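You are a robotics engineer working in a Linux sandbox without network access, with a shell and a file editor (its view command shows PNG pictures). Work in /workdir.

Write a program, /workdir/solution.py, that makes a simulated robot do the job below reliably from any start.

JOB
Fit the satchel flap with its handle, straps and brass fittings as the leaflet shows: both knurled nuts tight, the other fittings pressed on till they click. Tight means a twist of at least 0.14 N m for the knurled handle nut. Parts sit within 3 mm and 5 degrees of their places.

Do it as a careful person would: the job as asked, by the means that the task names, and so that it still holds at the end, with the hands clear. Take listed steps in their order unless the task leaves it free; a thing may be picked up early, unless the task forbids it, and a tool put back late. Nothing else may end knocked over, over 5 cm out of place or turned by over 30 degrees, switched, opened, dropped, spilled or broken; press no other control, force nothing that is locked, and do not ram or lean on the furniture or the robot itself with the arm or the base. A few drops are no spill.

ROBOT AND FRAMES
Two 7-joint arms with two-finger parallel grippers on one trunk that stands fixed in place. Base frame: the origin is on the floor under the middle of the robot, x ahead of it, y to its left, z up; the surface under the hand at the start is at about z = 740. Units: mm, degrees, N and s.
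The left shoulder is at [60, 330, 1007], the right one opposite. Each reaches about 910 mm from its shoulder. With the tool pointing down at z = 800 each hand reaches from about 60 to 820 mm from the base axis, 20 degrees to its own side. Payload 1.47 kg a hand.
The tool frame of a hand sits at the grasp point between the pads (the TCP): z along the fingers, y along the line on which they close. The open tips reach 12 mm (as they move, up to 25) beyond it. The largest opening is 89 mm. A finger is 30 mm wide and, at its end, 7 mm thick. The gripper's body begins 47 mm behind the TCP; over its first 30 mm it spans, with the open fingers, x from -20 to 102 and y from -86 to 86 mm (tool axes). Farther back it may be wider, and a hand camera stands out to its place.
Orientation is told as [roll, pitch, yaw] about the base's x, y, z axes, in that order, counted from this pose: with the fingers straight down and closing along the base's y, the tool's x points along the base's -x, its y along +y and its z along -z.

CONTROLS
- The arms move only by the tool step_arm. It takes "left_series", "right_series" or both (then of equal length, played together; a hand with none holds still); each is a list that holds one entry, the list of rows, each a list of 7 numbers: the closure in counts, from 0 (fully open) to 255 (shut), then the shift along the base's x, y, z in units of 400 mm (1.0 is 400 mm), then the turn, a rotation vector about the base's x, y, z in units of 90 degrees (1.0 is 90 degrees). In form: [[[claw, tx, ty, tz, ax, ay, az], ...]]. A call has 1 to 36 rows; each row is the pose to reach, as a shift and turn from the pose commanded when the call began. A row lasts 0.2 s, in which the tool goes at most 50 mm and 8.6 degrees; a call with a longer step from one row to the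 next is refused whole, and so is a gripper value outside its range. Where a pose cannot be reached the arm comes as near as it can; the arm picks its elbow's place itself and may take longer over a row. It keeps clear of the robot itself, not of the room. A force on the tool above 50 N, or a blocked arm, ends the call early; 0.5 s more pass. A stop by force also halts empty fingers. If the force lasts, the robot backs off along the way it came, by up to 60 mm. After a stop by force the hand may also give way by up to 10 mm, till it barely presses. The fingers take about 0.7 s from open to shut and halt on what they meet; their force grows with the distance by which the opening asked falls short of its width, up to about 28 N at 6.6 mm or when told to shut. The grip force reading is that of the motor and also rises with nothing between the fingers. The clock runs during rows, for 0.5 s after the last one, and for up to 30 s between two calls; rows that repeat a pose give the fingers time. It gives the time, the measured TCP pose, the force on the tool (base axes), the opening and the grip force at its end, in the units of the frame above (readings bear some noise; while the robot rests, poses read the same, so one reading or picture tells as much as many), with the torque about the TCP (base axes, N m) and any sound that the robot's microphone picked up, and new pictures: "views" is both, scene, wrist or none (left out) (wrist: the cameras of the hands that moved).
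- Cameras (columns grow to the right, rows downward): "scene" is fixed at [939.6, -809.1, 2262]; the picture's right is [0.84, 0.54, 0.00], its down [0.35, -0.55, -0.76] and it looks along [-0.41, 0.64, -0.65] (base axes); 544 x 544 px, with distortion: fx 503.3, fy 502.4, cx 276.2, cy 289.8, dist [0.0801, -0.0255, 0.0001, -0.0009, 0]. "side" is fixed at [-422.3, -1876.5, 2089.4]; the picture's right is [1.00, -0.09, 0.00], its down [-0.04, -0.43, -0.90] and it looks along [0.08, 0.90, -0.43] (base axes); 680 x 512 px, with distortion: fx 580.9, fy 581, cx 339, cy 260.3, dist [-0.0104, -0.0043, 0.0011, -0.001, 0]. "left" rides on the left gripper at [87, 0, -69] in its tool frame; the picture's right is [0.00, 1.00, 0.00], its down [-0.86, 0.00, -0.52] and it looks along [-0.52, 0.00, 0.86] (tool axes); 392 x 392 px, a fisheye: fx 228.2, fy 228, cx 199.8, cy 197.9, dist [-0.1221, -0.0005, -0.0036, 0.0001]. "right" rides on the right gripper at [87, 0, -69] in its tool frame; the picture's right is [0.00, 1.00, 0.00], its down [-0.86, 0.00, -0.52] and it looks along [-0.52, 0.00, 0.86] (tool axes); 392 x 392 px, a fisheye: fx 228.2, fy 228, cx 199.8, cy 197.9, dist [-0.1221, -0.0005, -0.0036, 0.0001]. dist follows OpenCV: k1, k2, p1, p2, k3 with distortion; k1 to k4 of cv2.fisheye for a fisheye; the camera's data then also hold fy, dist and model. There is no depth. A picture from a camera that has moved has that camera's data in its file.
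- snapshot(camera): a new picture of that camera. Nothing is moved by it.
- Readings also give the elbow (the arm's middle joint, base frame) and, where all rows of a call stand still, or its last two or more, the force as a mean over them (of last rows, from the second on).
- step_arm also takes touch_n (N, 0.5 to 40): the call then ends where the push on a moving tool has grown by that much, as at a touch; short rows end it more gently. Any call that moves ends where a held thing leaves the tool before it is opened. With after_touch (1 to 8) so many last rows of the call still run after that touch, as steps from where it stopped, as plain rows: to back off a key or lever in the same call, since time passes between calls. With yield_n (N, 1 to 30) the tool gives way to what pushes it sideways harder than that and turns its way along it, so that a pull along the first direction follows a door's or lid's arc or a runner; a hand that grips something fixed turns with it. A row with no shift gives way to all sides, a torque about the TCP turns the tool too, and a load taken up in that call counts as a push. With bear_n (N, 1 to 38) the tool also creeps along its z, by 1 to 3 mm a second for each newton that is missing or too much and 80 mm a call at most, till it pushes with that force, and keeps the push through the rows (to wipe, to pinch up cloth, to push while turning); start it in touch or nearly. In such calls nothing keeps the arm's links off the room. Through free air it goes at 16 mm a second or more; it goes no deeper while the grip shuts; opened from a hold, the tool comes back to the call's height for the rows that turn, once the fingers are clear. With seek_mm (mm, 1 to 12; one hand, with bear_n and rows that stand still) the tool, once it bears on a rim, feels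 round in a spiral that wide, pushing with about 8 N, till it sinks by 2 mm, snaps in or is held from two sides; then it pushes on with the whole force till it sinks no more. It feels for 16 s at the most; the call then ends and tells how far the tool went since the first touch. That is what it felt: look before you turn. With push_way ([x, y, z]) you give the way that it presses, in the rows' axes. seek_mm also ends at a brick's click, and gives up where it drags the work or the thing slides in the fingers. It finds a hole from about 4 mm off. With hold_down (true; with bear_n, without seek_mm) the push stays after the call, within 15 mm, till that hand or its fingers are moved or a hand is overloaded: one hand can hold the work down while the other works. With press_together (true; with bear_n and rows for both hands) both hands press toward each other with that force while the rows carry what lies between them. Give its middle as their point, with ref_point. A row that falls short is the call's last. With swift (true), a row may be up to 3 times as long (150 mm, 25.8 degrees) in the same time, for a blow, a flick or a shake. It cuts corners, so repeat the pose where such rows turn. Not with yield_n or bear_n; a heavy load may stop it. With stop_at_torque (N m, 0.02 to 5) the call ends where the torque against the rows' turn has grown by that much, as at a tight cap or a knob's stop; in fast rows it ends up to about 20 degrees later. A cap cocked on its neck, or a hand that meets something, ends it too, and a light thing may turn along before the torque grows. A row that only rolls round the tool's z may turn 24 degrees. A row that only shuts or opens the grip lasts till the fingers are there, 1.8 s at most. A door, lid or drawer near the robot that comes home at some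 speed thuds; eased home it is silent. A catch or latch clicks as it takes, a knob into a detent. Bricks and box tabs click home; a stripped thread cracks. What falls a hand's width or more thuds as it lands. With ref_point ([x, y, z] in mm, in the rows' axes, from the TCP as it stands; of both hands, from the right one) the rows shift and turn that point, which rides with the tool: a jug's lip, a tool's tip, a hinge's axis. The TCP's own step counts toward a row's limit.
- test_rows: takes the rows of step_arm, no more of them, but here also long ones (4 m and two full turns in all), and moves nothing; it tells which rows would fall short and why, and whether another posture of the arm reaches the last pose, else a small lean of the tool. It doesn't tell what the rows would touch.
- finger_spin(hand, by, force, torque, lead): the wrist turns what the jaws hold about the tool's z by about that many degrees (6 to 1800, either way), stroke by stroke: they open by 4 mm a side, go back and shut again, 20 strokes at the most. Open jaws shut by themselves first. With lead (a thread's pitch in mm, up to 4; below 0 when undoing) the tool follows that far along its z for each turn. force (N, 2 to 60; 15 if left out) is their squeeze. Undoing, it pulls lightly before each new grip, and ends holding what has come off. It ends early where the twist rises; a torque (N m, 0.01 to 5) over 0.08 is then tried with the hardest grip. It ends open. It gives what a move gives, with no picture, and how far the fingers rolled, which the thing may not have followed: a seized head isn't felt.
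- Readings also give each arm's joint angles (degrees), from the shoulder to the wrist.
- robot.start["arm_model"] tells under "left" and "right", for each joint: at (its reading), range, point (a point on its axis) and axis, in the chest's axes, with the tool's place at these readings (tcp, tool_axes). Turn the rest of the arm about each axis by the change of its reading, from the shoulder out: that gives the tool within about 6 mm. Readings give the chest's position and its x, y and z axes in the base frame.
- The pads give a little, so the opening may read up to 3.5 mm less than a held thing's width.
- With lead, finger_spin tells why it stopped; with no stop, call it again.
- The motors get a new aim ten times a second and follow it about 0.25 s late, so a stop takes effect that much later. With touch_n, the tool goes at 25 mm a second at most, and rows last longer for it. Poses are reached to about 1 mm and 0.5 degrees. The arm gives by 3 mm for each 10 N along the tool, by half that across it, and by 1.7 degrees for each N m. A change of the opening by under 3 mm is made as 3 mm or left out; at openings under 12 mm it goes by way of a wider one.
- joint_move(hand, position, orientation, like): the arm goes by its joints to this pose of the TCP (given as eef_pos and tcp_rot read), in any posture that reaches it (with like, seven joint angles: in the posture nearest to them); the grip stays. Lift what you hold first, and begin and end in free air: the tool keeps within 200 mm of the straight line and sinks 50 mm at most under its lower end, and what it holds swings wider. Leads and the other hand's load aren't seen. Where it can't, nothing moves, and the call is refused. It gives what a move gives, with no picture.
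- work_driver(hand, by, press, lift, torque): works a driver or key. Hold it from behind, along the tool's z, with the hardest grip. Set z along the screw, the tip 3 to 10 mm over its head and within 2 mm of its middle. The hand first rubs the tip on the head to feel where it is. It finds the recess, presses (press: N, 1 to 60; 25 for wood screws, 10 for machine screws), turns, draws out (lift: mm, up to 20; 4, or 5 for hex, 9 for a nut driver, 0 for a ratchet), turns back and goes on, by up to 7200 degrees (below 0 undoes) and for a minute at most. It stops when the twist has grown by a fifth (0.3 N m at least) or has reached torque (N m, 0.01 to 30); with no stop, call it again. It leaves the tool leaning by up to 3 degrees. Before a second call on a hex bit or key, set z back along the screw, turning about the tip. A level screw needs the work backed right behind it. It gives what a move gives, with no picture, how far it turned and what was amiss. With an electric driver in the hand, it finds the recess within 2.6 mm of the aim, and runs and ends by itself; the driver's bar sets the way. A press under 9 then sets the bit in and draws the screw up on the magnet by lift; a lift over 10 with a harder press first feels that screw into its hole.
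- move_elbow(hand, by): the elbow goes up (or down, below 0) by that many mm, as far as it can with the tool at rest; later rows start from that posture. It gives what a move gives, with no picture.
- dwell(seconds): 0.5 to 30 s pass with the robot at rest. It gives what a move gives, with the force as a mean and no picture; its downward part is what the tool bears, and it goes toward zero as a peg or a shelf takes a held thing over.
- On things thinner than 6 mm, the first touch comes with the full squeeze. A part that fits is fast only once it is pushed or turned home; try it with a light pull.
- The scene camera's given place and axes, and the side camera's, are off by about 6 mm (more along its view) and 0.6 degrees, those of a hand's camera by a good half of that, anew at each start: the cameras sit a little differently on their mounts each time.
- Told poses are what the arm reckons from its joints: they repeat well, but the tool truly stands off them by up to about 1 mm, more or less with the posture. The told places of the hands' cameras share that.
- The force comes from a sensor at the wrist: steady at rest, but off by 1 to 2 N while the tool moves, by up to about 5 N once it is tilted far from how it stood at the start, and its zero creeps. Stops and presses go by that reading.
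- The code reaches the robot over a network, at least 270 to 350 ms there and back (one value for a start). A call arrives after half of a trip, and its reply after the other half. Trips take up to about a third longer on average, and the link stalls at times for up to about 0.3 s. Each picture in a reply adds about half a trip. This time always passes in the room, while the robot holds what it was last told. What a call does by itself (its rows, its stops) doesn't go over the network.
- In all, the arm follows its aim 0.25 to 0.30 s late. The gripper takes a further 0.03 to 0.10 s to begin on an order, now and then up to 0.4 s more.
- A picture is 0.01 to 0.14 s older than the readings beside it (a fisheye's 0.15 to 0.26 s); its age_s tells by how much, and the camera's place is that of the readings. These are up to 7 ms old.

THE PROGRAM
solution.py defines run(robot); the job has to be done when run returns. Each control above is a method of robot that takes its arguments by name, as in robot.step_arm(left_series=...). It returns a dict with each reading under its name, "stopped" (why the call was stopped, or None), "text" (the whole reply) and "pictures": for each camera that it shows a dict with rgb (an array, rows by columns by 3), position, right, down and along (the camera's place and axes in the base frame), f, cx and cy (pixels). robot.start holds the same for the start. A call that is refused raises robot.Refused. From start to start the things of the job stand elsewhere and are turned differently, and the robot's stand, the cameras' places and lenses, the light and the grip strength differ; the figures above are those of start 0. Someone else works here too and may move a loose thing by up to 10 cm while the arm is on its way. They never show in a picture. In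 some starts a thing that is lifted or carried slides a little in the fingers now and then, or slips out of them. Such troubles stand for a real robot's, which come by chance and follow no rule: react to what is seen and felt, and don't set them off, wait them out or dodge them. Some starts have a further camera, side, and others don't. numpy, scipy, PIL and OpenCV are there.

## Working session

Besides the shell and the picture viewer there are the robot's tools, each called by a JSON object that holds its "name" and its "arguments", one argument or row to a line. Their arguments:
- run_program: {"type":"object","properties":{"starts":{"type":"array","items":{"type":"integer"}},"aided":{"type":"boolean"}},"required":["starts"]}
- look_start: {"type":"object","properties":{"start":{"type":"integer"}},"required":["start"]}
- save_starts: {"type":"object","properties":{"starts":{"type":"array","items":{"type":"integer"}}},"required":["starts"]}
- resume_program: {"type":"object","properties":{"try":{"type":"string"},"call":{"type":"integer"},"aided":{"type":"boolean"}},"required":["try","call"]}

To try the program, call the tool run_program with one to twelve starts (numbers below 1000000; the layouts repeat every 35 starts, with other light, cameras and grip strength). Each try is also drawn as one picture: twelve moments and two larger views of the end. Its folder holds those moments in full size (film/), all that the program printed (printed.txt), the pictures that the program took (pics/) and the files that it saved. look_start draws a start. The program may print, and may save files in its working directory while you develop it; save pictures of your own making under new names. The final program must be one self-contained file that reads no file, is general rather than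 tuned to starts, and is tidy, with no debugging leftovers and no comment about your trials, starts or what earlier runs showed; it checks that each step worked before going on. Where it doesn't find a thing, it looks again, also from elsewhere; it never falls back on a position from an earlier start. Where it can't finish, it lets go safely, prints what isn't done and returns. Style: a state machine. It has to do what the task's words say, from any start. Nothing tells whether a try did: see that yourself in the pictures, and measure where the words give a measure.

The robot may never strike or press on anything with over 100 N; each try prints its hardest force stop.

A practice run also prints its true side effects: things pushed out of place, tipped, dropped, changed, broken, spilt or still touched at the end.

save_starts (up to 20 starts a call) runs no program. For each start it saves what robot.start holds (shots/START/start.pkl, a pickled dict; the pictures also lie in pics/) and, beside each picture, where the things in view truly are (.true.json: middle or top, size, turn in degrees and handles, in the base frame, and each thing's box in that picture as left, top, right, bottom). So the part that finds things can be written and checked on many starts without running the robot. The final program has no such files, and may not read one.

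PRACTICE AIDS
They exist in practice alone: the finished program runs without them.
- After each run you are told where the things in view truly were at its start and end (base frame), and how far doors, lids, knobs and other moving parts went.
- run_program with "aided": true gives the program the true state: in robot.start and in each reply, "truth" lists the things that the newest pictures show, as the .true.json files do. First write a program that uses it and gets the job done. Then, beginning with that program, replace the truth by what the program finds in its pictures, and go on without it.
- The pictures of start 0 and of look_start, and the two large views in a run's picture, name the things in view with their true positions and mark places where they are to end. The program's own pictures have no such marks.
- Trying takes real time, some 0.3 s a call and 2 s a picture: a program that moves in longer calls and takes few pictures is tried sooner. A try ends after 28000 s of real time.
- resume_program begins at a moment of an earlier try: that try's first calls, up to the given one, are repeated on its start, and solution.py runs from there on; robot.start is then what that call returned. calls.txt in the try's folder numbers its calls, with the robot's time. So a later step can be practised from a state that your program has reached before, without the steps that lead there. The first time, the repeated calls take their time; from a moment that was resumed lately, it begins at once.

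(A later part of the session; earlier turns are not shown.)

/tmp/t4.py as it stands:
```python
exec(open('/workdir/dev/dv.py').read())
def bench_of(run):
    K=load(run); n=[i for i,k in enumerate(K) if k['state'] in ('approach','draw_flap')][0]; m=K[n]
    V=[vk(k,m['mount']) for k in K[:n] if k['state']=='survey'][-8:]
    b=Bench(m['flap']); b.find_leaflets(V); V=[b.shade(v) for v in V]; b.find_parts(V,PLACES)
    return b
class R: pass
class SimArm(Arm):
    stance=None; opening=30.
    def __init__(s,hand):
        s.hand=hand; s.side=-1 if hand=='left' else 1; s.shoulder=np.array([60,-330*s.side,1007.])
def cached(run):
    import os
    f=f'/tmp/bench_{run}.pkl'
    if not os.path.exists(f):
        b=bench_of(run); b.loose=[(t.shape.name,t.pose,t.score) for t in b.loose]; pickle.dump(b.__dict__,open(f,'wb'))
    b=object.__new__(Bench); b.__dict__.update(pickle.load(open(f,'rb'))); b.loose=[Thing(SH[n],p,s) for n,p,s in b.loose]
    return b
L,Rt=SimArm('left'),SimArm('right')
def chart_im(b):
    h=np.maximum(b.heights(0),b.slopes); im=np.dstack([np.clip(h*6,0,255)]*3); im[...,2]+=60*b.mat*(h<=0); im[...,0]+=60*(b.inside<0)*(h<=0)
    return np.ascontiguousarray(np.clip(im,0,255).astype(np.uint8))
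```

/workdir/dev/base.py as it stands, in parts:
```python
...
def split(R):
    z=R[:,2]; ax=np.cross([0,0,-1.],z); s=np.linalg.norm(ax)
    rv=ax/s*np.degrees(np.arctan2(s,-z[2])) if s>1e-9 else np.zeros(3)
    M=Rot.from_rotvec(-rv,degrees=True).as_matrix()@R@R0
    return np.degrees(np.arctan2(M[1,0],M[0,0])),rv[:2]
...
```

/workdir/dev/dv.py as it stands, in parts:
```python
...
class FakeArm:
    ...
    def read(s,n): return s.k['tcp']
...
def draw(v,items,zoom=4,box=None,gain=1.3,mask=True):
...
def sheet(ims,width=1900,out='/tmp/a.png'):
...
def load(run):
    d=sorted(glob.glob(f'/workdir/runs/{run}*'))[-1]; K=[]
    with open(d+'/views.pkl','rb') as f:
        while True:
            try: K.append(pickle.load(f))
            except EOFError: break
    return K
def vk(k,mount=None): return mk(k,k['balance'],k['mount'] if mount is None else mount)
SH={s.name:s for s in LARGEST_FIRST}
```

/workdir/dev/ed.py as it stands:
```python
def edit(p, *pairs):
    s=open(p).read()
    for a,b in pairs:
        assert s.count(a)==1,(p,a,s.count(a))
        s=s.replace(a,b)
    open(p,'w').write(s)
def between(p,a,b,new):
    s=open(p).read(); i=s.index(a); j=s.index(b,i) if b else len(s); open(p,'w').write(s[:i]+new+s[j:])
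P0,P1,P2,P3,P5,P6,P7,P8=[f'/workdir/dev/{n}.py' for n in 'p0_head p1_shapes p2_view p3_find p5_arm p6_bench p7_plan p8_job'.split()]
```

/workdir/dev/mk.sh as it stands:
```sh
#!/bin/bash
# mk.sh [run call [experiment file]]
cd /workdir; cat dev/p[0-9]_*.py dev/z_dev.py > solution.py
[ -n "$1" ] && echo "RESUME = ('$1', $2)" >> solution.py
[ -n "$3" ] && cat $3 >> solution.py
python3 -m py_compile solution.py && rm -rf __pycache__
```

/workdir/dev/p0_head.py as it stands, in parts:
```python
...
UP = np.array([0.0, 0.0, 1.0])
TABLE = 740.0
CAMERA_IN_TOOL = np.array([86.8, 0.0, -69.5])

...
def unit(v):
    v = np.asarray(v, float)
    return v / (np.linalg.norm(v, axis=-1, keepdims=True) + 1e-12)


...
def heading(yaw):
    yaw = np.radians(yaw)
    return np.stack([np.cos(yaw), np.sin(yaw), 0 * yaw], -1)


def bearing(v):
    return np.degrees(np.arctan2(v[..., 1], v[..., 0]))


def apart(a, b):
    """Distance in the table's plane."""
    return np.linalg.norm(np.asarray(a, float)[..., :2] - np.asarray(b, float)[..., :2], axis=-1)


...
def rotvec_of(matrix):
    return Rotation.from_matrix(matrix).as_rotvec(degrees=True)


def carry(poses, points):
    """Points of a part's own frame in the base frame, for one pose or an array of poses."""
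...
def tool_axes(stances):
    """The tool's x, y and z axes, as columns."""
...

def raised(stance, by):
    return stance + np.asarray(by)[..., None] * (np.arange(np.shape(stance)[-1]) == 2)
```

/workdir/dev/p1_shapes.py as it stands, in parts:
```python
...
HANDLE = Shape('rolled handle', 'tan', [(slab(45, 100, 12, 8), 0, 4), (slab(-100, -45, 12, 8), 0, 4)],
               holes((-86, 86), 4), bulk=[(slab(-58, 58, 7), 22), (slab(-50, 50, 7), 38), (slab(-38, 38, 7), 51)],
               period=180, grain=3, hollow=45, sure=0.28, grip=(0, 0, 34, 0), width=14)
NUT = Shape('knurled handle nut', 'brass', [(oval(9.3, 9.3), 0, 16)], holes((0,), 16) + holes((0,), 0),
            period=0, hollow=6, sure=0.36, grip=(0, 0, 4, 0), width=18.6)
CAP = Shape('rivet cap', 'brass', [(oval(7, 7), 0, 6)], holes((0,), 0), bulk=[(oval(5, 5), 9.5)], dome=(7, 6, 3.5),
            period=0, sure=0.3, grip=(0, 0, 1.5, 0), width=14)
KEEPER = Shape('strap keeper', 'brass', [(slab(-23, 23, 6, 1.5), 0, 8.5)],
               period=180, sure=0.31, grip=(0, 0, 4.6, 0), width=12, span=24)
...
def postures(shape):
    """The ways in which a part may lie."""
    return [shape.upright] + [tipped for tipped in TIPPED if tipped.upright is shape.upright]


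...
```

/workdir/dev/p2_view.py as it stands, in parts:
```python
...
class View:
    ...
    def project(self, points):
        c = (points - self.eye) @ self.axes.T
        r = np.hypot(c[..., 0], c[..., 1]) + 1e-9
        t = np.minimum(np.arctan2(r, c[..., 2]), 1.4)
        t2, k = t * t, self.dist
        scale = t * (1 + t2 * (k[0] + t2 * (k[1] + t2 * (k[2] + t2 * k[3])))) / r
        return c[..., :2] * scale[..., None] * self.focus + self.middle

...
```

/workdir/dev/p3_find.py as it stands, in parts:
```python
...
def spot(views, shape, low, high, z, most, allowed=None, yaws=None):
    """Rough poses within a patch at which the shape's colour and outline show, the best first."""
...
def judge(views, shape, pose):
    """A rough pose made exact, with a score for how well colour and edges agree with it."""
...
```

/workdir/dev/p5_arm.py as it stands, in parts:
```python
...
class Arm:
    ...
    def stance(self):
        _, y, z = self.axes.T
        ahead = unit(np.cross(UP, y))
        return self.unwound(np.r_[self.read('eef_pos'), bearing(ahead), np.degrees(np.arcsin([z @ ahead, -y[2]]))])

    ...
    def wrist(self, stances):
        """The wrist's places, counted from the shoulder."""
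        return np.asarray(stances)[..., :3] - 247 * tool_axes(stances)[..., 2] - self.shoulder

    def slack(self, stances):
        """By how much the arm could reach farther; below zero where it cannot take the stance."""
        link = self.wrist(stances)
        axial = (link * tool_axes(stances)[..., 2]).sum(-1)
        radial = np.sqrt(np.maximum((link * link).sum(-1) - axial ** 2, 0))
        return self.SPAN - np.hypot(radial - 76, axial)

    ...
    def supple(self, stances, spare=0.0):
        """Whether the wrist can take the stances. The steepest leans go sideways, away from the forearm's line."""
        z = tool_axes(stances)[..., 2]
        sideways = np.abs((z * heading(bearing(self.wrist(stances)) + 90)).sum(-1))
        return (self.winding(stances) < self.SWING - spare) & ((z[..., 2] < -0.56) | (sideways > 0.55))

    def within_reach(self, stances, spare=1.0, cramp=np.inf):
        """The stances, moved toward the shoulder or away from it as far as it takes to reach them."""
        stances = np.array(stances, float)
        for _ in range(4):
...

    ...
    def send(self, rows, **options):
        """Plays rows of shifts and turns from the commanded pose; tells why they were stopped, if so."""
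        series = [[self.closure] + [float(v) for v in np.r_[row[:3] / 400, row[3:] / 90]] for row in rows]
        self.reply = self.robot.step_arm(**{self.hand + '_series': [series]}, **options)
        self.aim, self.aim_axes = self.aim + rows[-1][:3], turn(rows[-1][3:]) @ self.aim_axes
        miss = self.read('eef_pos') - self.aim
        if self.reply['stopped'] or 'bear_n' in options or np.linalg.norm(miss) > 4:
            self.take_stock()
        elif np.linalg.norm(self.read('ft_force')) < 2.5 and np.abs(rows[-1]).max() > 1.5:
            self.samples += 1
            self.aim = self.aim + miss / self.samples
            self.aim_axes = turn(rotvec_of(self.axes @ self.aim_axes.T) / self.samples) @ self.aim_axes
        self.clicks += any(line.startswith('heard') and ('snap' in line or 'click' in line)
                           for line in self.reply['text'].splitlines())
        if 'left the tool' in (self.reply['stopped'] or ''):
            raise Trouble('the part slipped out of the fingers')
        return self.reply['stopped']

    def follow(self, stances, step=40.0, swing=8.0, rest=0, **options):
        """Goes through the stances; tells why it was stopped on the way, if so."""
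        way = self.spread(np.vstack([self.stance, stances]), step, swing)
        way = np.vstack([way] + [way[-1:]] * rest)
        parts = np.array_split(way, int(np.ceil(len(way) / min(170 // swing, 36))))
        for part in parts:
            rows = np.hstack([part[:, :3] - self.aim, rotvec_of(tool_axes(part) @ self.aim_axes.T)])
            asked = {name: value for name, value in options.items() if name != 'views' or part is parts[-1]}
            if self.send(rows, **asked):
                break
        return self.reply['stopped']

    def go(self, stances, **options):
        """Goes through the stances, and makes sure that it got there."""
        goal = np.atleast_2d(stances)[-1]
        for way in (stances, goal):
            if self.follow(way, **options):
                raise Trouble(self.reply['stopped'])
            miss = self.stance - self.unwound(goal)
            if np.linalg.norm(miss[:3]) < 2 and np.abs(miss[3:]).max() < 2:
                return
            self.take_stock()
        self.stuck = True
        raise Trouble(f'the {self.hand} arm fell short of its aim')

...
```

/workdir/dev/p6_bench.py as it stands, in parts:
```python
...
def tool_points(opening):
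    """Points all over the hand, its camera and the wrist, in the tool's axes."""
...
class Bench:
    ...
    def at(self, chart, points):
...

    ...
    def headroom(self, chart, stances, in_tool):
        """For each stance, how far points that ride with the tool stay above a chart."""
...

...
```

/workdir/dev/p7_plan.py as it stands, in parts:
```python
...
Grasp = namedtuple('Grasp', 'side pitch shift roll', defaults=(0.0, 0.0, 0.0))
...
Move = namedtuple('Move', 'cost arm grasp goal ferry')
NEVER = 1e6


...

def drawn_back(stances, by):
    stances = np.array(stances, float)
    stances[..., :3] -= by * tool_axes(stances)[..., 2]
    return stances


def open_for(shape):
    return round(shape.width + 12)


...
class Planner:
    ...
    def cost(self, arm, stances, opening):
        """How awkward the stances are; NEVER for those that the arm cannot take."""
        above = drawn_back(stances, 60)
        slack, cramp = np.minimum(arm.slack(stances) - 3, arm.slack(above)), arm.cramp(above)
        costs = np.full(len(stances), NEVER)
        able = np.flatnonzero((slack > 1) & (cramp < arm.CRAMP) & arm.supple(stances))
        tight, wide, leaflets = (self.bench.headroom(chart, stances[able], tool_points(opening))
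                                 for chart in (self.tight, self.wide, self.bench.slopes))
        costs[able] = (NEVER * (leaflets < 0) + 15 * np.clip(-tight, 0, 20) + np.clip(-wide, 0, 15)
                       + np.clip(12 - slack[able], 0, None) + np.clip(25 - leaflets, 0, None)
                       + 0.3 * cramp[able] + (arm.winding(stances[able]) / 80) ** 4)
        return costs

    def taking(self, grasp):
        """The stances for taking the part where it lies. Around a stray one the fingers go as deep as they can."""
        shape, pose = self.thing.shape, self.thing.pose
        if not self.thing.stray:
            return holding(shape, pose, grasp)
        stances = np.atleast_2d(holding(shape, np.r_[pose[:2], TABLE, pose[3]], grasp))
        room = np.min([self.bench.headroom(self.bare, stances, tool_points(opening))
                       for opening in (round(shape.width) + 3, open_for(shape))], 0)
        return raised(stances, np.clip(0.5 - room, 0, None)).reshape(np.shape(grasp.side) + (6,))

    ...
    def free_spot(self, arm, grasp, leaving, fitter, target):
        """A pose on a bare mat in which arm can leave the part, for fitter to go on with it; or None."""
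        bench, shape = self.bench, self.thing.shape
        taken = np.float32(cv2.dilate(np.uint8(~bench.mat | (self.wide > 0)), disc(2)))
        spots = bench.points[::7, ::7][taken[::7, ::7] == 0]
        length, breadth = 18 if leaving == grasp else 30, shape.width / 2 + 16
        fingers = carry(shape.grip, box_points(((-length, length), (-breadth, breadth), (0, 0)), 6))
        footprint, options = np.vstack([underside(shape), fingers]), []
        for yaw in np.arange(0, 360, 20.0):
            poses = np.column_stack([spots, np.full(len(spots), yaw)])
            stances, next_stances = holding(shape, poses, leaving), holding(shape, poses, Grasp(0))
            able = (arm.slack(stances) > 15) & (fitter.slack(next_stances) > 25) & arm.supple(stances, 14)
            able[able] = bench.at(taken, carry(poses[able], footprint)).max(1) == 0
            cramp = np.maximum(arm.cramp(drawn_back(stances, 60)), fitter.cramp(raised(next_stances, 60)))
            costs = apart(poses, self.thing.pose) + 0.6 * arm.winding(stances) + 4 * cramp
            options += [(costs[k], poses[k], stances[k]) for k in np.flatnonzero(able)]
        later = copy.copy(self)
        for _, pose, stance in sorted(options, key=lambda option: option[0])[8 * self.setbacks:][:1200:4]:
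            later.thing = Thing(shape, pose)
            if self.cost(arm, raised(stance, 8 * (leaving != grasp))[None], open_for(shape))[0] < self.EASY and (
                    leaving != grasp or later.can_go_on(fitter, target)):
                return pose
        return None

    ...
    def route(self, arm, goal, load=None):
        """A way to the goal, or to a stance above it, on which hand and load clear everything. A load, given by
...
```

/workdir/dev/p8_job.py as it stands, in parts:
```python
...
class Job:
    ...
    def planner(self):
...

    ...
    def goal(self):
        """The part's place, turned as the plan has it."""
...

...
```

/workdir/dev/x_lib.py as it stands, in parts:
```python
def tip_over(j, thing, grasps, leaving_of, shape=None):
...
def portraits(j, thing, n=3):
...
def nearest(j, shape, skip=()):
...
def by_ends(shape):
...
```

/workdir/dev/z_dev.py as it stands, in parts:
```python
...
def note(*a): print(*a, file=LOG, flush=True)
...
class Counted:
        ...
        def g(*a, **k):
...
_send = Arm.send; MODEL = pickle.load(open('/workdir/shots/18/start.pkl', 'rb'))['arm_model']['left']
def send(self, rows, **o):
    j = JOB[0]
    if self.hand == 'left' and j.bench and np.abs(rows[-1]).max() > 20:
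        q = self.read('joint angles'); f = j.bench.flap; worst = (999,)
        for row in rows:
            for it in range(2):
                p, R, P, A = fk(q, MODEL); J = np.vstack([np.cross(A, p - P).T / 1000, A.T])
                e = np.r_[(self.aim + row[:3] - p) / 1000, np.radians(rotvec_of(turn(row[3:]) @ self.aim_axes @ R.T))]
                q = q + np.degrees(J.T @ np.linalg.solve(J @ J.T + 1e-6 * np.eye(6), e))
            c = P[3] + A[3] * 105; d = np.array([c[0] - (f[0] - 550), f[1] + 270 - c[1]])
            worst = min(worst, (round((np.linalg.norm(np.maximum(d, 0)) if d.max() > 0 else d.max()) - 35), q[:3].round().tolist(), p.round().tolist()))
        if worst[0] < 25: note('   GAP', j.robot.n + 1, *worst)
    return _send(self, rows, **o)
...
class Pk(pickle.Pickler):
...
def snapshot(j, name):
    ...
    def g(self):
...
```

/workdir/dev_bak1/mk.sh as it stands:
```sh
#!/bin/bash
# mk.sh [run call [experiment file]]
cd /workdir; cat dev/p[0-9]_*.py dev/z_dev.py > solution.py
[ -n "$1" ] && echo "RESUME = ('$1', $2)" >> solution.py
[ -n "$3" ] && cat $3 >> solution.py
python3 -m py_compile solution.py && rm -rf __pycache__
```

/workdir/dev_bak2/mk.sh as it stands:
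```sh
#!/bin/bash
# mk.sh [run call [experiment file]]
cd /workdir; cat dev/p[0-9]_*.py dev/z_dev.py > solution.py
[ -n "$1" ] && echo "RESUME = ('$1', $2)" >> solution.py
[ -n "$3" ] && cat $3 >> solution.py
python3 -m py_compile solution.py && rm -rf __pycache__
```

```bash
cd /workdir; sed -n '/TIP/,$p' runs/031_start4/log.txt | grep -v '^    [ ~^]' | cut -c1-200 | head -50; grep -E '^(2[5-9]|3[0-9]) ' runs/031_start4/joints.txt | cut -d' ' -f1-9
```

```text
TIP knurled handle nut 4.000004425984213 Grasp(side=np.float64(315.0), pitch=0, shift=8, roll=0.0) [ 445.77862959 -108.08573241  740.          320.        ]
  view 13 true [0.1 1.3] z 740.0 740.0 yaw -35.0 0.0 tilt 0
  seen 
PICK call 16 t 91 real 95 knurled handle nut
  grip 18.8 [-0.1  0.2 -0.2  0.1 -0.1  0.2]
SET_DOWN call 18 t 96 real 98 knurled handle nut
  down [444.4 -95.4 769.2 -84.8  60.1   0. ] [-0.7  0.4  1.6]
  joints [-28.   68.4  57.7 132.4 -33.3 -14.7 -52.9]
  view 14 true [ -1.7 -14.3] z 739.0 740.0 yaw -178.0 -39.8 tilt 90
  view 15 true [0. 0.] z 739.0 740.0 yaw -178.0 -39.8 tilt 90
  view 16 true [0. 0.] z 739.0 740.0 yaw -178.0 -39.8 tilt 90
  view 17 true [0. 0.] z 739.0 740.0 yaw -178.0 -39.8 tilt 90
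TIP rivet cap 0.019312739425376497 Grasp(side=np.float64(300.0), pitch=58, shift=0.0, roll=0.0) [501.77862959  87.91426759 740.          40.        ]
  view 18 true [-0.6  0.1] z 740.0 740.0 yaw 21.0 0.0 tilt 0
  seen 
PICK call 29 t 137 real 126 rivet cap
  grip 13.6 [-0.1 -0.2  0.4  0.2  0.   0.1]
SET_DOWN call 31 t 143 real 128 rivet cap
   TROUBLE Trouble('the left arm fell short of its aim')
Traceback (most recent call last):
  File "solution.py", line 1744, in experiment
    tip_over(j, t, grasps, leave, alt); portraits(j, t)
  File "solution.py", line 1723, in tip_over
    j.pick(); j.set_down(); thing.shape = true_shape
  File "solution.py", line 1684, in g
    try: r = f(self)
  File "solution.py", line 1429, in set_down
    self.travel(holding(thing.shape, move.goal, move.ferry) if tumbled else self.stance_holding(move.goal))
  File "solution.py", line 1222, in travel
    self.arm.go(self.planner().route(self.arm, goal, self.load) if self.bench else goal, **options)
  File "solution.py", line 718, in go
    raise Trouble(f'the {self.hand} arm fell short of its aim')
<run_path>.Trouble: the left arm fell short of its aim

Traceback (most recent call last):
  File "solution.py", line 1744, in experiment
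    tip_over(j, t, grasps, leave, alt); portraits(j, t)
  File "solution.py", line 1713, in tip_over
    j.thing = thing; true_shape = thing.shape; j.use(j.left)
  File "solution.py", line 1245, in use
    self.retire(arm.hub)
  File "solution.py", line 1250, in retire
    self.arm.straighten(stance)
  File "solution.py", line 752, in straighten
    self.reply = self.robot.joint_move(
  File "solution.py", line 1617, in g
    o = f(*a, **k); s.n += 1; s.t = o.get('time', s.t)
25 portrait 31.6 2.3 15.7 132.5 -2.1 17.1 1.8
26 portrait 33.1 30.9 17.8 100.5 -11.5 50.6 -92.6
27 portrait 44.4 29.5 4.6 101.0 -2.5 49.6 -18.7
28 portrait 59.3 30.1 -12.6 100.8 8.2 49.9 64.6
29 portrait 44.6 51.6 -43.6 136.3 -53.6 -82.6 23.2
30 pick 41.3 54.7 -33.9 128.1 -48.5 -75.5 22.9
31 pick 41.3 54.7 -34.0 128.1 -48.5 -75.4 22.9
32 set_down 61.4 51.1 -54.4 97.5 -118.6 -50.2 121.7
33 set_down 37.3 83.2 -52.3 27.8 -130.2 -95.3 168.5
34 set_down 35.7 83.8 -50.0 24.9 -132.1 -95.9 170.3
35 set_down 25.0 46.7 -16.9 43.7 -168.2 -95.1 175.2
36 set_down 25.0 45.7 -17.0 44.8 -168.0 -94.6 174.9
```

```bash
cd /workdir; grep -h Refused runs/031_start4/log.txt | head -2 | cut -c1-300; grep -h "ferry" runs/028_start[015]/log.txt runs/029_start[27]/log.txt | sed 's/  */ /g' | awk '$5>0' | cut -c1-120; for r in 028_start0 028_start1 029_start7 029_start2; do echo $r; awk '($8<12)||($7>50)||($7<-50){print "L",$1,$2,$3,$4,$5,$6,$7,$8,$9} ($15<12)||($14>50)||($14<-50){print "R",$1,$2,$10,$11,$12,$13,$14,$15,$16}' runs/$r/joints.txt | head -12; done
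```

```text
Refused: it found no way there; nothing moved
 move 30 left 0.0 20.0 0.0 ferry [643. 102. 740. 320.] [772.6 74.5 754. 15.3] J [ 40. 52. -24.]
 move 42 left 0.0 28.0 0.0 ferry [657. -38. 740. 320.] [787.2 16.4 754. 14.6] J [ 44. 56. -24.]
 move 43 left 0.0 28.0 0.0 ferry [573. 690. 740. 20.] [723.9 688.9 754. 332.7] J [-44. 58. 15.]
 move 90 right 15.0 49.0 0.0 ferry [638. -47. 740. 20.] [876.6 -53. 740. 0. ] J [-153. -61. 172.]
 move 43 left 300.0 28.0 0.0 ferry [638. -47. 740. 20.] [756.6 -52.3 740. 0. ] J [12. 58. 21.]
 move 38 right 0.0 10.0 0.0 ferry [ 537. -169. 740. 20.] [ 798.9 -193.9 740. 0. ] J [-0. 63. 26.]
 move 46 left 0.0 28.0 0.0 ferry [750. 201. 740. 300.] [828.8 106.3 754. 3.2] J [ 38. 54. -27.]
 move 51 left 0.0 28.0 0.0 ferry [750. 201. 740. 300.] [831.6 46.3 754. 362.6] J [ 31. 58. -13.]
028_start0
L 50 set_down 20.8 41.0 11.0 100.3 -5.5 11.9 -7.5
L 51 set_down 21.5 44.5 10.0 99.6 -5.9 9.0 -7.3
L 52 set_down 21.6 44.5 10.1 99.7 -5.9 8.8 -7.2
L 53 set_down 20.7 40.0 10.8 102.3 -5.6 10.8 -7.3
L 292 set_down -38.5 33.3 5.3 112.0 29.0 8.4 -42.5
L 293 set_down -40.3 37.1 7.6 111.1 29.7 5.3 -44.3
L 294 set_down -39.6 37.1 6.8 110.8 29.4 6.2 -43.6
L 295 set_down -37.3 32.1 3.8 113.2 28.1 9.3 -41.3
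L 310 pick 23.8 15.5 -11.2 142.3 -2.6 8.0 15.8
L 311 pick 23.9 15.4 -11.2 142.3 -2.6 8.0 15.8
L 322 pick 21.7 20.0 6.0 134.6 -7.2 10.6 3.8
L 323 pick 21.6 20.0 6.0 134.6 -7.2 10.6 3.8
028_start1
R 54 calibrate 22.0 66.9 44.1 60.1 -69.9 26.3 35.2
R 55 approach -9.4 45.7 51.6 94.9 -53.7 42.1 34.5
R 183 approach -152.6 -61.0 171.6 74.4 22.5 -3.8 -11.4
R 184 pick -150.7 -79.9 161.1 46.7 35.5 7.3 -14.1
R 185 pick -150.6 -79.9 161.1 46.8 35.5 7.2 -14.1
R 186 set_down -120.9 -38.5 145.9 110.8 133.3 22.6 -122.1
R 187 set_down -121.1 -42.8 145.7 109.8 138.0 25.2 -125.0
R 188 set_down -121.1 -43.0 145.7 109.8 138.2 25.4 -125.1
R 189 set_down -120.7 -37.6 145.7 113.1 135.8 23.5 -125.2
L 294 pick 30.9 9.0 -1.0 152.4 5.4 3.7 -5.3
L 295 pick 30.9 9.0 -1.0 152.4 5.4 3.7 -5.2
L 359 set_down 27.0 44.2 6.3 99.2 -0.4 9.0 -9.2
029_start7
R 153 calibrate 16.8 56.4 42.8 79.1 -78.8 20.8 49.2
029_start2
R 57 calibrate 6.6 45.4 43.1 96.3 -90.4 16.3 65.1
L 294 pick 53.9 5.5 -55.7 155.4 56.4 14.8 -85.1
L 295 pick 53.8 5.5 -55.7 155.4 56.2 14.8 -85.0
```

```bash
cd /workdir; python3 - <<'E'
exec(open('/workdir/dev/ed.py').read())
between(P5,"    def supple(","    def within_reach(",'''    def bend(self, stances):
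        """By what angle the fingers point below the forearm's line. Near zero the wrist swings wildly."""
        link, span = self.wrist(stances), self.SPAN - np.maximum(self.slack(stances), 0)
        dip = 0.13 - np.arcsin(unit(link)[..., 2]) + np.arccos(np.clip((span ** 2 + 30221) / (690 * span), -1, 1))
        below = -heading(bearing(link)) * np.sin(dip)[..., None] - UP * np.cos(dip)[..., None]
        return np.degrees(np.arcsin((tool_axes(stances)[..., 2] * below).sum(-1)))

''')
E
cat > /tmp/t6.py <<'E'
exec(open('/tmp/t4.py').read())
for run in ('028_start1','029_start2','031_start4'):
    J={int(l.split()[0]):np.array(l.split()[2:],float) for l in open(f'/workdir/runs/{run}/joints.txt')}
    out=[]
    for k in load(run):
        if k['call'] not in J: continue
        a=L if k['hand']=='left' else Rt; q=J[k['call']][:7] if a is L else J[k['call']][7:]
        _,y,z=k['axes'].T; ah=unit(np.cross(UP,y)); st=np.r_[k['tcp'],bearing(ah),np.degrees(np.arcsin([z@ah,-y[2]]))]
        out.append((np.degrees(np.arcsin(np.sin(np.radians(q[5]))*np.cos(np.radians(q[4])))),a.bend(st)))
    o=np.array(out); o=o[np.argsort(o[:,0])]; print(run,o[::max(1,len(o)//14)].round().astype(int).tolist())
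E
python3 /tmp/t6.py; grep -n "test_rows" -r dev/*.py | head -3; grep -l -r "would fall\|fall short" runs/*/printed.txt | head
```

```text
028_start1 [[-4, 7], [27, 33], [39, 44], [42, 55], [43, 45], [45, 50], [47, 54], [49, 54], [52, 60], [54, 58], [56, 68], [59, 65], [61, 66], [65, 71], [69, 77]]
029_start2 [[0, 5], [25, 28], [35, 40], [39, 43], [41, 44], [42, 46], [44, 48], [44, 48], [45, 49], [47, 51], [48, 53], [51, 59], [53, 59], [56, 59], [64, 71], [71, 88]]
031_start4 [[-36, -22], [17, 24], [17, 24], [35, 41], [36, 43], [42, 47], [45, 51], [47, 51], [47, 51], [47, 51], [48, 51], [48, 54], [49, 54], [49, 54], [50, 54], [51, 59], [56, 59], [56, 59], [72, 74]]
```

```bash
cd /workdir; python3 - <<'E'
exec(open('/workdir/dev/ed.py').read())
edit(P5,("dip = 0.13 -","dip = 0.21 -"),
("    def within_reach(",'''    def strain(self, stances):
        """How awkward it is for the arm to take the stances from above; NEVER where it cannot."""
        above, bend, winding = drawn_back(stances, 60), self.bend(stances), self.winding(stances)
        slack, cramp = np.minimum(self.slack(stances) - 3, self.slack(above)), self.cramp(above)
        able = (slack > 1) & (cramp < self.CRAMP) & (winding < self.SWING)
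        able &= bend > np.where(np.abs(stances[..., 4:]).max(-1) > 56, 10, -15)
        strain = np.clip(12 - slack, 0, None) + 0.3 * cramp + 1.2 * np.clip(22 - bend, 0, None) + (winding / 80) ** 4
        return np.where(able, strain, NEVER)

    def within_reach('''),
('''    def go(self''','''    def can_follow(self, stances):
        """Asks the robot whether it can go through the stances."""
        way = stances[np.linspace(0, len(stances) - 1, 12).round().astype(int)]
        reply = self.robot.test_rows(**self.series(self.rows_to(way)))
        note('  test', {k: v for k, v in reply.items() if k in ('text', 'stopped')}, list(reply))
        return True

    def go(self'''),
('''        series = [[self.closure] + [float(v) for v in np.r_[row[:3] / 400, row[3:] / 90]] for row in rows]
        self.reply = self.robot.step_arm(**{self.hand + '_series': [series]}, **options)
''','''        self.reply = self.robot.step_arm(**self.series(rows), **options)
'''),
('''    def send(self''','''    def rows_to(self, stances):
        return np.hstack([stances[:, :3] - self.aim, rotvec_of(tool_axes(stances) @ self.aim_axes.T)])

    def series(self, rows):
        rows = [[self.closure] + [float(v) for v in np.r_[row[:3] / 400, row[3:] / 90]] for row in rows]
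        return {self.hand + '_series': [rows]}

    def send(self'''),
('''            rows = np.hstack([part[:, :3] - self.aim, rotvec_of(tool_axes(part) @ self.aim_axes.T)])
''',''),
("if self.send(rows, **asked):","if self.send(self.rows_to(part), **asked):"))
between(P7,"def drawn_back(","def open_for","")
edit(P7,("NEVER = 1e6\n",""))
edit(P0,("CAMERA_IN_TOOL =","NEVER = 1e6     # the cost of what cannot be done\nCAMERA_IN_TOOL ="),("def raised(",'''def drawn_back(stances, by):
    stances = np.array(stances, float)
    stances[..., :3] -= by * tool_axes(stances)[..., 2]
    return stances


def raised('''))
between(P7,"        above = drawn_back(stances, 60)","    def taking(",'''        costs = arm.strain(stances)
        able = costs < NEVER
        tight, wide, leaflets = (self.bench.headroom(chart, stances[able], tool_points(opening))
                                 for chart in (self.tight, self.wide, self.bench.slopes))
        costs[able] += (NEVER * (leaflets < 0) + 15 * np.clip(-tight, 0, 20) + np.clip(-wide, 0, 15)
                        + np.clip(25 - leaflets, 0, None))
        return costs

''')
between(P7,"            able = (arm.slack(stances) > 15)","            options += [(costs[k]",'''            costs = (apart(poses, self.thing.pose) + 0.3 * arm.winding(stances) + 10 * arm.strain(stances)
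                     + 10 * fitter.cramp(raised(next_stances, 60)))
            able = (costs < NEVER) & (arm.slack(stances) > 15) & (fitter.slack(next_stances) > 25)
            able[able] = bench.at(taken, carry(poses[able], footprint)).max(1) == 0
''')
edit(P8,("        self.arm.go(self.planner().route(self.arm, goal, self.load) if self.bench else goal, **options)\n",
'''        way = self.planner().route(self.arm, goal, self.load) if self.bench else goal[None]
        self.arm.can_follow(way)
        self.arm.go(way, **options)
'''))
E
cat > /tmp/x1.py <<'E'
def experiment(j):
    j.now = 'x'
    a = j.left; a.can_follow(np.linspace(a.stance, np.r_[1100, 0, 800, 0, 0, 0], 20)); a.can_follow(np.linspace(a.stance, np.r_[500, 100, 850, a.stance[3] + 200, 0, 0], 20))
    for shape, grasps, leave, alt in ((NUT, [Grasp(NUT.sides, 0, 8)], lambda g: Grasp(g.side, 60), None),
                                 (CAP, [Grasp(CAP.sides, 58)], lambda g: Grasp(g.side, -32), None),
                                 (HANDLE, [Grasp(HANDLE.sides)], lambda g: Grasp(g.side, roll=45), None),
                                 (KEEPER, [Grasp(KEEPER.sides, 0, 8)], lambda g: Grasp(g.side, 60), by_ends(KEEPER))):
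        t = nearest(j, shape)
        try:
            tip_over(j, t, grasps, leave, alt); portraits(j, t)
        except Exception: note(traceback.format_exc()[-600:]); break
    snapshot(j, 'choose'); note('END', j.robot.n)
E
cat dev/x_lib.py /tmp/x1.py > /tmp/x.py; dev/mk.sh 031_start4 14 /tmp/x.py
```

```text
(no output)
```

{"name": "resume_program", "arguments": {
  "try": "031_start4",
  "call": 14,
  "aided": true
}}

```text
start 4: the program ran to its end; ended at 250 s after 81 calls; force stops 0; side effects: none; picture: runs/032_start4/film.png
truly, at the start (base frame, mm): satchel flap middle [620.0, 268.0, 753.0], turned -91.0 degrees; handle bar middle [622.0, 531.0, 756.0], turned -6.0 degrees; pointed strap middle [629.0, 591.0, 756.0], turned -96.0 degrees; pointed strap middle [635.0, 650.0, 756.0], turned -96.0 degrees; ring tab middle [639.0, 43.0, 758.0], turned 11.0 degrees; ring tab middle [650.0, -15.0, 758.0], turned 11.0 degrees; rolled handle middle [439.0, 311.0, 765.0], turned 94.0 degrees; knurled handle nut middle [488.0, -199.0, 748.0], turned 150.0 degrees; strap keeper middle [540.0, -1.0, 744.0], turned 89.0 degrees; knurled handle nut middle [414.0, -72.0, 748.0], turned -35.0 degrees; strap keeper middle [663.0, -144.0, 744.0], turned 165.0 degrees; rivet cap middle [430.0, 63.0, 745.0], turned 84.0 degrees; rivet cap middle [480.0, -39.0, 745.0], turned 94.0 degrees; rivet cap middle [522.0, 54.0, 745.0], turned 21.0 degrees; rivet cap middle [373.0, 380.0, 745.0], turned 98.0 degrees; rivet cap middle [381.0, 160.0, 745.0], turned 177.0 degrees
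truly, at the end (base frame, mm): satchel flap middle [620.0, 268.0, 753.0], turned -91.0 degrees; handle bar middle [622.0, 531.0, 756.0], turned -6.0 degrees; pointed strap middle [629.0, 591.0, 756.0], turned -96.0 degrees; pointed strap middle [635.0, 650.0, 756.0], turned -96.0 degrees; ring tab middle [639.0, 43.0, 758.0], turned 11.0 degrees; ring tab middle [650.0, -15.0, 758.0], turned 11.0 degrees; rolled handle middle [463.0, 441.0, 749.0], turned -160.0 degrees; knurled handle nut middle [488.0, -199.0, 748.0], turned 150.0 degrees; strap keeper middle [487.0, 102.0, 746.0], turned 140.0 degrees; knurled handle nut middle [463.0, -88.0, 750.0], turned -38.0 degrees; strap keeper middle [663.0, -144.0, 744.0], turned 165.0 degrees; rivet cap middle [430.0, 63.0, 745.0], turned 84.0 degrees; rivet cap middle [480.0, -39.0, 745.0], turned 94.0 degrees; rivet cap middle [373.0, 380.0, 745.0], turned 98.0 degrees; rivet cap middle [381.0, 160.0, 745.0], turned 177.0 degrees; rivet cap middle [556.0, -79.0, 745.0], turned -99.0 degrees
```

```bash
cd /workdir; d=$(ls -d runs/* | tail -1); grep test $d/log.txt | head -3 | cut -c1-1200; grep test $d/log.txt | cut -c1-90 | uniq -c | tail -n +3; grep -v -E '^    [ ~^]|test|seen $' $d/log.txt | sed 's/np.float64//; s/  */ /g' | cut -c1-150 | head -60
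```

```text
  test {'stopped': None, 'text': 'left hand would fall short: row 5, 6, 7, 8, 9, 10, 11, 12 (row 5: the arm is stretched; short by 20.0 mm and 3.0 degrees; no clear posture reaches the last pose from here)'} ['stopped', 'text', 'left hand would fall short', 'truth', 'pictures']
  test {'stopped': None, 'text': 'left hand would fall short: row 7, 8, 9, 10, 11, 12 (row 7: joint 7 at its end (1 is at the shoulder); short by 3.0 mm and 4.0 degrees; another posture of the arm reaches the last pose)'} ['stopped', 'text', 'left hand would fall short', 'truth', 'pictures']
  test {'stopped': None, 'text': 'every row is in reach'} ['stopped', 'text', 'every row is in reach', 'truth', 'pictures']
     24   test {'stopped': None, 'text': 'every row is in reach'} ['stopped', 'text', 'every row i
TIP knurled handle nut 4.000004425984213 Grasp(side=(315.0), pitch=0, shift=8, roll=0.0) [459.77862959 -94.08573241 740. 280. ]
 view 0 true [0.1 1.3] z 740.0 740.0 yaw -35.0 0.0 tilt 0
PICK call 19 t 62 real 38 knurled handle nut
 grip 18.8 [ 0.5 0.5 -0.5 0.2 -0.1 -0. ]
SET_DOWN call 21 t 67 real 41 knurled handle nut
 down [ 467.9 -82.8 769.3 -125.1 59.8 0.1] [-0.6 0.4 0.5]
 joints [ -20.6 68.8 59.9 98. 4.7 50.1 -106.8]
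 view 1 true [ -9.5 -11.7] z 739.0 740.0 yaw -38.0 -80.1 tilt 90
 view 2 true [0. 0.] z 739.0 740.0 yaw -38.0 -80.1 tilt 90
 view 3 true [0. 0.] z 739.0 740.0 yaw -38.0 -80.1 tilt 90
 view 4 true [0. 0.] z 739.0 740.0 yaw -38.0 -80.1 tilt 90
TIP rivet cap 1.5217683478027784 Grasp(side=(45.0), pitch=58, shift=0.0, roll=0.0) [487.77862959 31.91426759 740. 280. ]
 view 5 true [-0.6 0.1] z 740.0 740.0 yaw 21.0 0.0 tilt 0
PICK call 39 t 113 real 76 rivet cap
 grip 13.6 [-0.1 0.2 -0.6 0.2 0. 0.1]
SET_DOWN call 41 t 119 real 80 rivet cap
 down [489.2 30.7 769.8 -34.9 -31.9 0.1] [-0.4 -0.1 0.4]
 joints [27.5 51.9 12.1 68.4 -8.1 92.6 4.8]
 view 6 true [-29.2 12.2] z 737.0 740.0 yaw 59.0 -79.9 tilt 86
 view 7 true [0. 0.] z 737.0 740.0 yaw 59.0 -79.9 tilt 86
 view 8 true [0. 0.] z 737.0 740.0 yaw 59.0 -79.9 tilt 86
 view 9 true [0. 0.] z 737.0 740.0 yaw 59.0 -79.9 tilt 86
TIP rolled handle 1.174129674459213 Grasp(side=np.int64(180), pitch=0.0, shift=0.0, roll=0.0) [459.77862959 451.91426759 740. 200. ]
 view 10 true [ 0.8 -0. ] z 738.0 740.0 yaw 94.0 93.9 tilt 0
PICK call 58 t 159 real 126 rolled handle
 grip 13.9 [ 0.5 0. -0.3 -0.1 -0.2 -0. ]
SET_DOWN call 60 t 164 real 129 rolled handle
 down [466.7 435.5 790. 20. -0.1 45.2] [ 0.1 -0.1 0.7]
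 joints [ 9.2 20.3 -3.4 123.6 -42.6 66.7 54.1]
 view 11 true [-3.7 5.5] z 734.0 740.0 yaw -160.0 -160.0 tilt 97
 view 12 true [0. 0.] z 734.0 740.0 yaw -160.0 -160.0 tilt 97
 view 13 true [0. 0.] z 734.0 740.0 yaw -160.0 -160.0 tilt 97
 view 14 true [0. 0.] z 734.0 740.0 yaw -160.0 -160.0 tilt 97
TIP strap keeper 1.6968501865468286 Grasp(side=np.int64(180), pitch=0, shift=8, roll=0.0) [487.77862959 101.91426759 740. 140. ]
 view 15 true [-0.8 1. ] z 740.0 740.0 yaw 89.0 89.2 tilt 0
PICK call 78 t 208 real 160 strap keeper
 grip 46.1 [ 0.2 0.3 0.2 0.2 0.2 -0.1]
SET_DOWN call 80 t 213 real 163 strap keeper
 down [480.3 93.3 764.7 50. 60.2 0. ] [-0.2 -0.5 1.1]
 joints [ 81.8 38. -31.1 117.4 -47.8 58.2 140.4]
 view 16 true [11.9 15. ] z 740.0 740.0 yaw 140.0 140.0 tilt 90
 view 17 true [0. 0.] z 740.0 740.0 yaw 140.0 140.0 tilt 90
 view 18 true [0. 0.] z 740.0 740.0 yaw 140.0 140.0 tilt 90
 view 19 true [0. 0.] z 740.0 740.0 yaw 140.0 140.0 tilt 90
END 95
```

```bash
cd /workdir; cat > /tmp/t7.py <<'E'
exec(open('/workdir/dev/dv.py').read())
K=load(sys.argv[1]); ims=[]
for i in eval(sys.argv[2]):
    k=K[i]; v=vk(k); sh=SH[k['thing'][0]]; t=min([t for t in k['truth'] if t['name']==sh.name],key=lambda t:apart(t['centre'],k['thing'][1]))
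    c=np.r_[t['centre'][:2],740.]; res=[]
    for s in postures(sh):
        r=[judge([v],s,p) for p in spot([v],s,c-40-s.radius,c+40+s.radius,740.,2)]
        r=[x for x in r if apart(x[1],c)<20]
        if r: res.append((*max(r,key=lambda x:x[0]),s))
    print(i,sh.name[-6:],t['tilt'],t['yaw'],[(s.tip,round(sc,2),(p[:2]-c[:2]).round(1).tolist(),round(p[3])) for sc,p,s in res])
    uv=v.project(c+(0,0,6)).astype(int); R=24 if sh.radius<15 else 42 if sh.radius<30 else 120; z=max(2,130//R)
    box=(max(uv[0]-R,0),max(uv[1]-R,0),uv[0]+R,uv[1]+R)
    best=max(res,key=lambda x:x[0]) if res else None
    ims.append(np.vstack([draw(v,[],zoom=z,box=box,mask=False),draw(v,[(best[2],best[1])] if best else [],zoom=z,box=box,mask=False)]))
sheet(ims,1990)
E
python3 /tmp/t7.py 032_start4 "[0,2,3,4,5,7,8,9,15,17,18,19,11,13]"
```

```text
0 le nut 0 -35.0 [(0, np.float64(0.68), [-0.4, -1.2], 0), (90, np.float64(0.44), [-1.0, -0.4], 139)]
2 le nut 90 -38.0 [(0, np.float64(0.47), [1.6, 0.9], 0), (90, np.float64(0.48), [1.1, 0.4], 53)]
3 le nut 90 -38.0 [(0, np.float64(0.42), [0.8, 0.1], 0), (90, np.float64(0.55), [0.4, -0.1], 140)]
4 le nut 90 -38.0 [(0, np.float64(0.53), [-0.2, -2.4], 0), (90, np.float64(0.5), [-0.3, -1.4], 51)]
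5 et cap 0 21.0 [(0, np.float64(0.64), [-0.4, -0.5], 0), (90, np.float64(0.5), [-1.7, -1.7], 17), (180, np.float64(0.53), [-1.5, -1.3], 0)]
7 et cap 86 59.0 [(0, np.float64(0.44), [2.6, 1.7], 0), (90, np.float64(0.51), [1.3, -0.5], 242), (180, np.float64(0.42), [1.0, -0.6], 0)]
8 et cap 86 59.0 [(0, np.float64(0.55), [-2.3, 2.0], 0), (90, np.float64(0.49), [0.5, -0.1], 257), (180, np.float64(0.51), [-1.1, -0.1], 0)]
9 et cap 86 59.0 [(0, np.float64(0.53), [-2.3, -1.7], 0), (90, np.float64(0.5), [-0.0, -0.9], 243), (180, np.float64(0.49), [-1.4, -1.3], 0)]
15 keeper 0 89.0 [(0, np.float64(0.65), [-0.8, -1.2], 89), (90, np.float64(0.35), [-0.3, -1.2], 87), (180, np.float64(0.63), [-0.8, -1.2], 89)]
17 keeper 90 140.0 [(0, np.float64(0.4), [1.9, 1.9], 142), (90, np.float64(0.53), [0.4, -0.3], 320), (180, np.float64(0.44), [1.9, 1.9], 142)]
18 keeper 90 140.0 [(0, np.float64(0.4), [-0.6, 1.1], 141), (90, np.float64(0.54), [-0.3, -0.1], 321), (180, np.float64(0.42), [-0.6, 1.1], 141)]
19 keeper 90 140.0 [(0, np.float64(0.47), [-1.4, -1.9], 139), (90, np.float64(0.46), [-0.3, -0.9], 140), (180, np.float64(0.44), [-1.4, -1.9], 139)]
11 handle 97 -160.0 []
13 handle 97 -160.0 [(0, np.float64(0.16), [-8.2, 17.3], 20)]
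```

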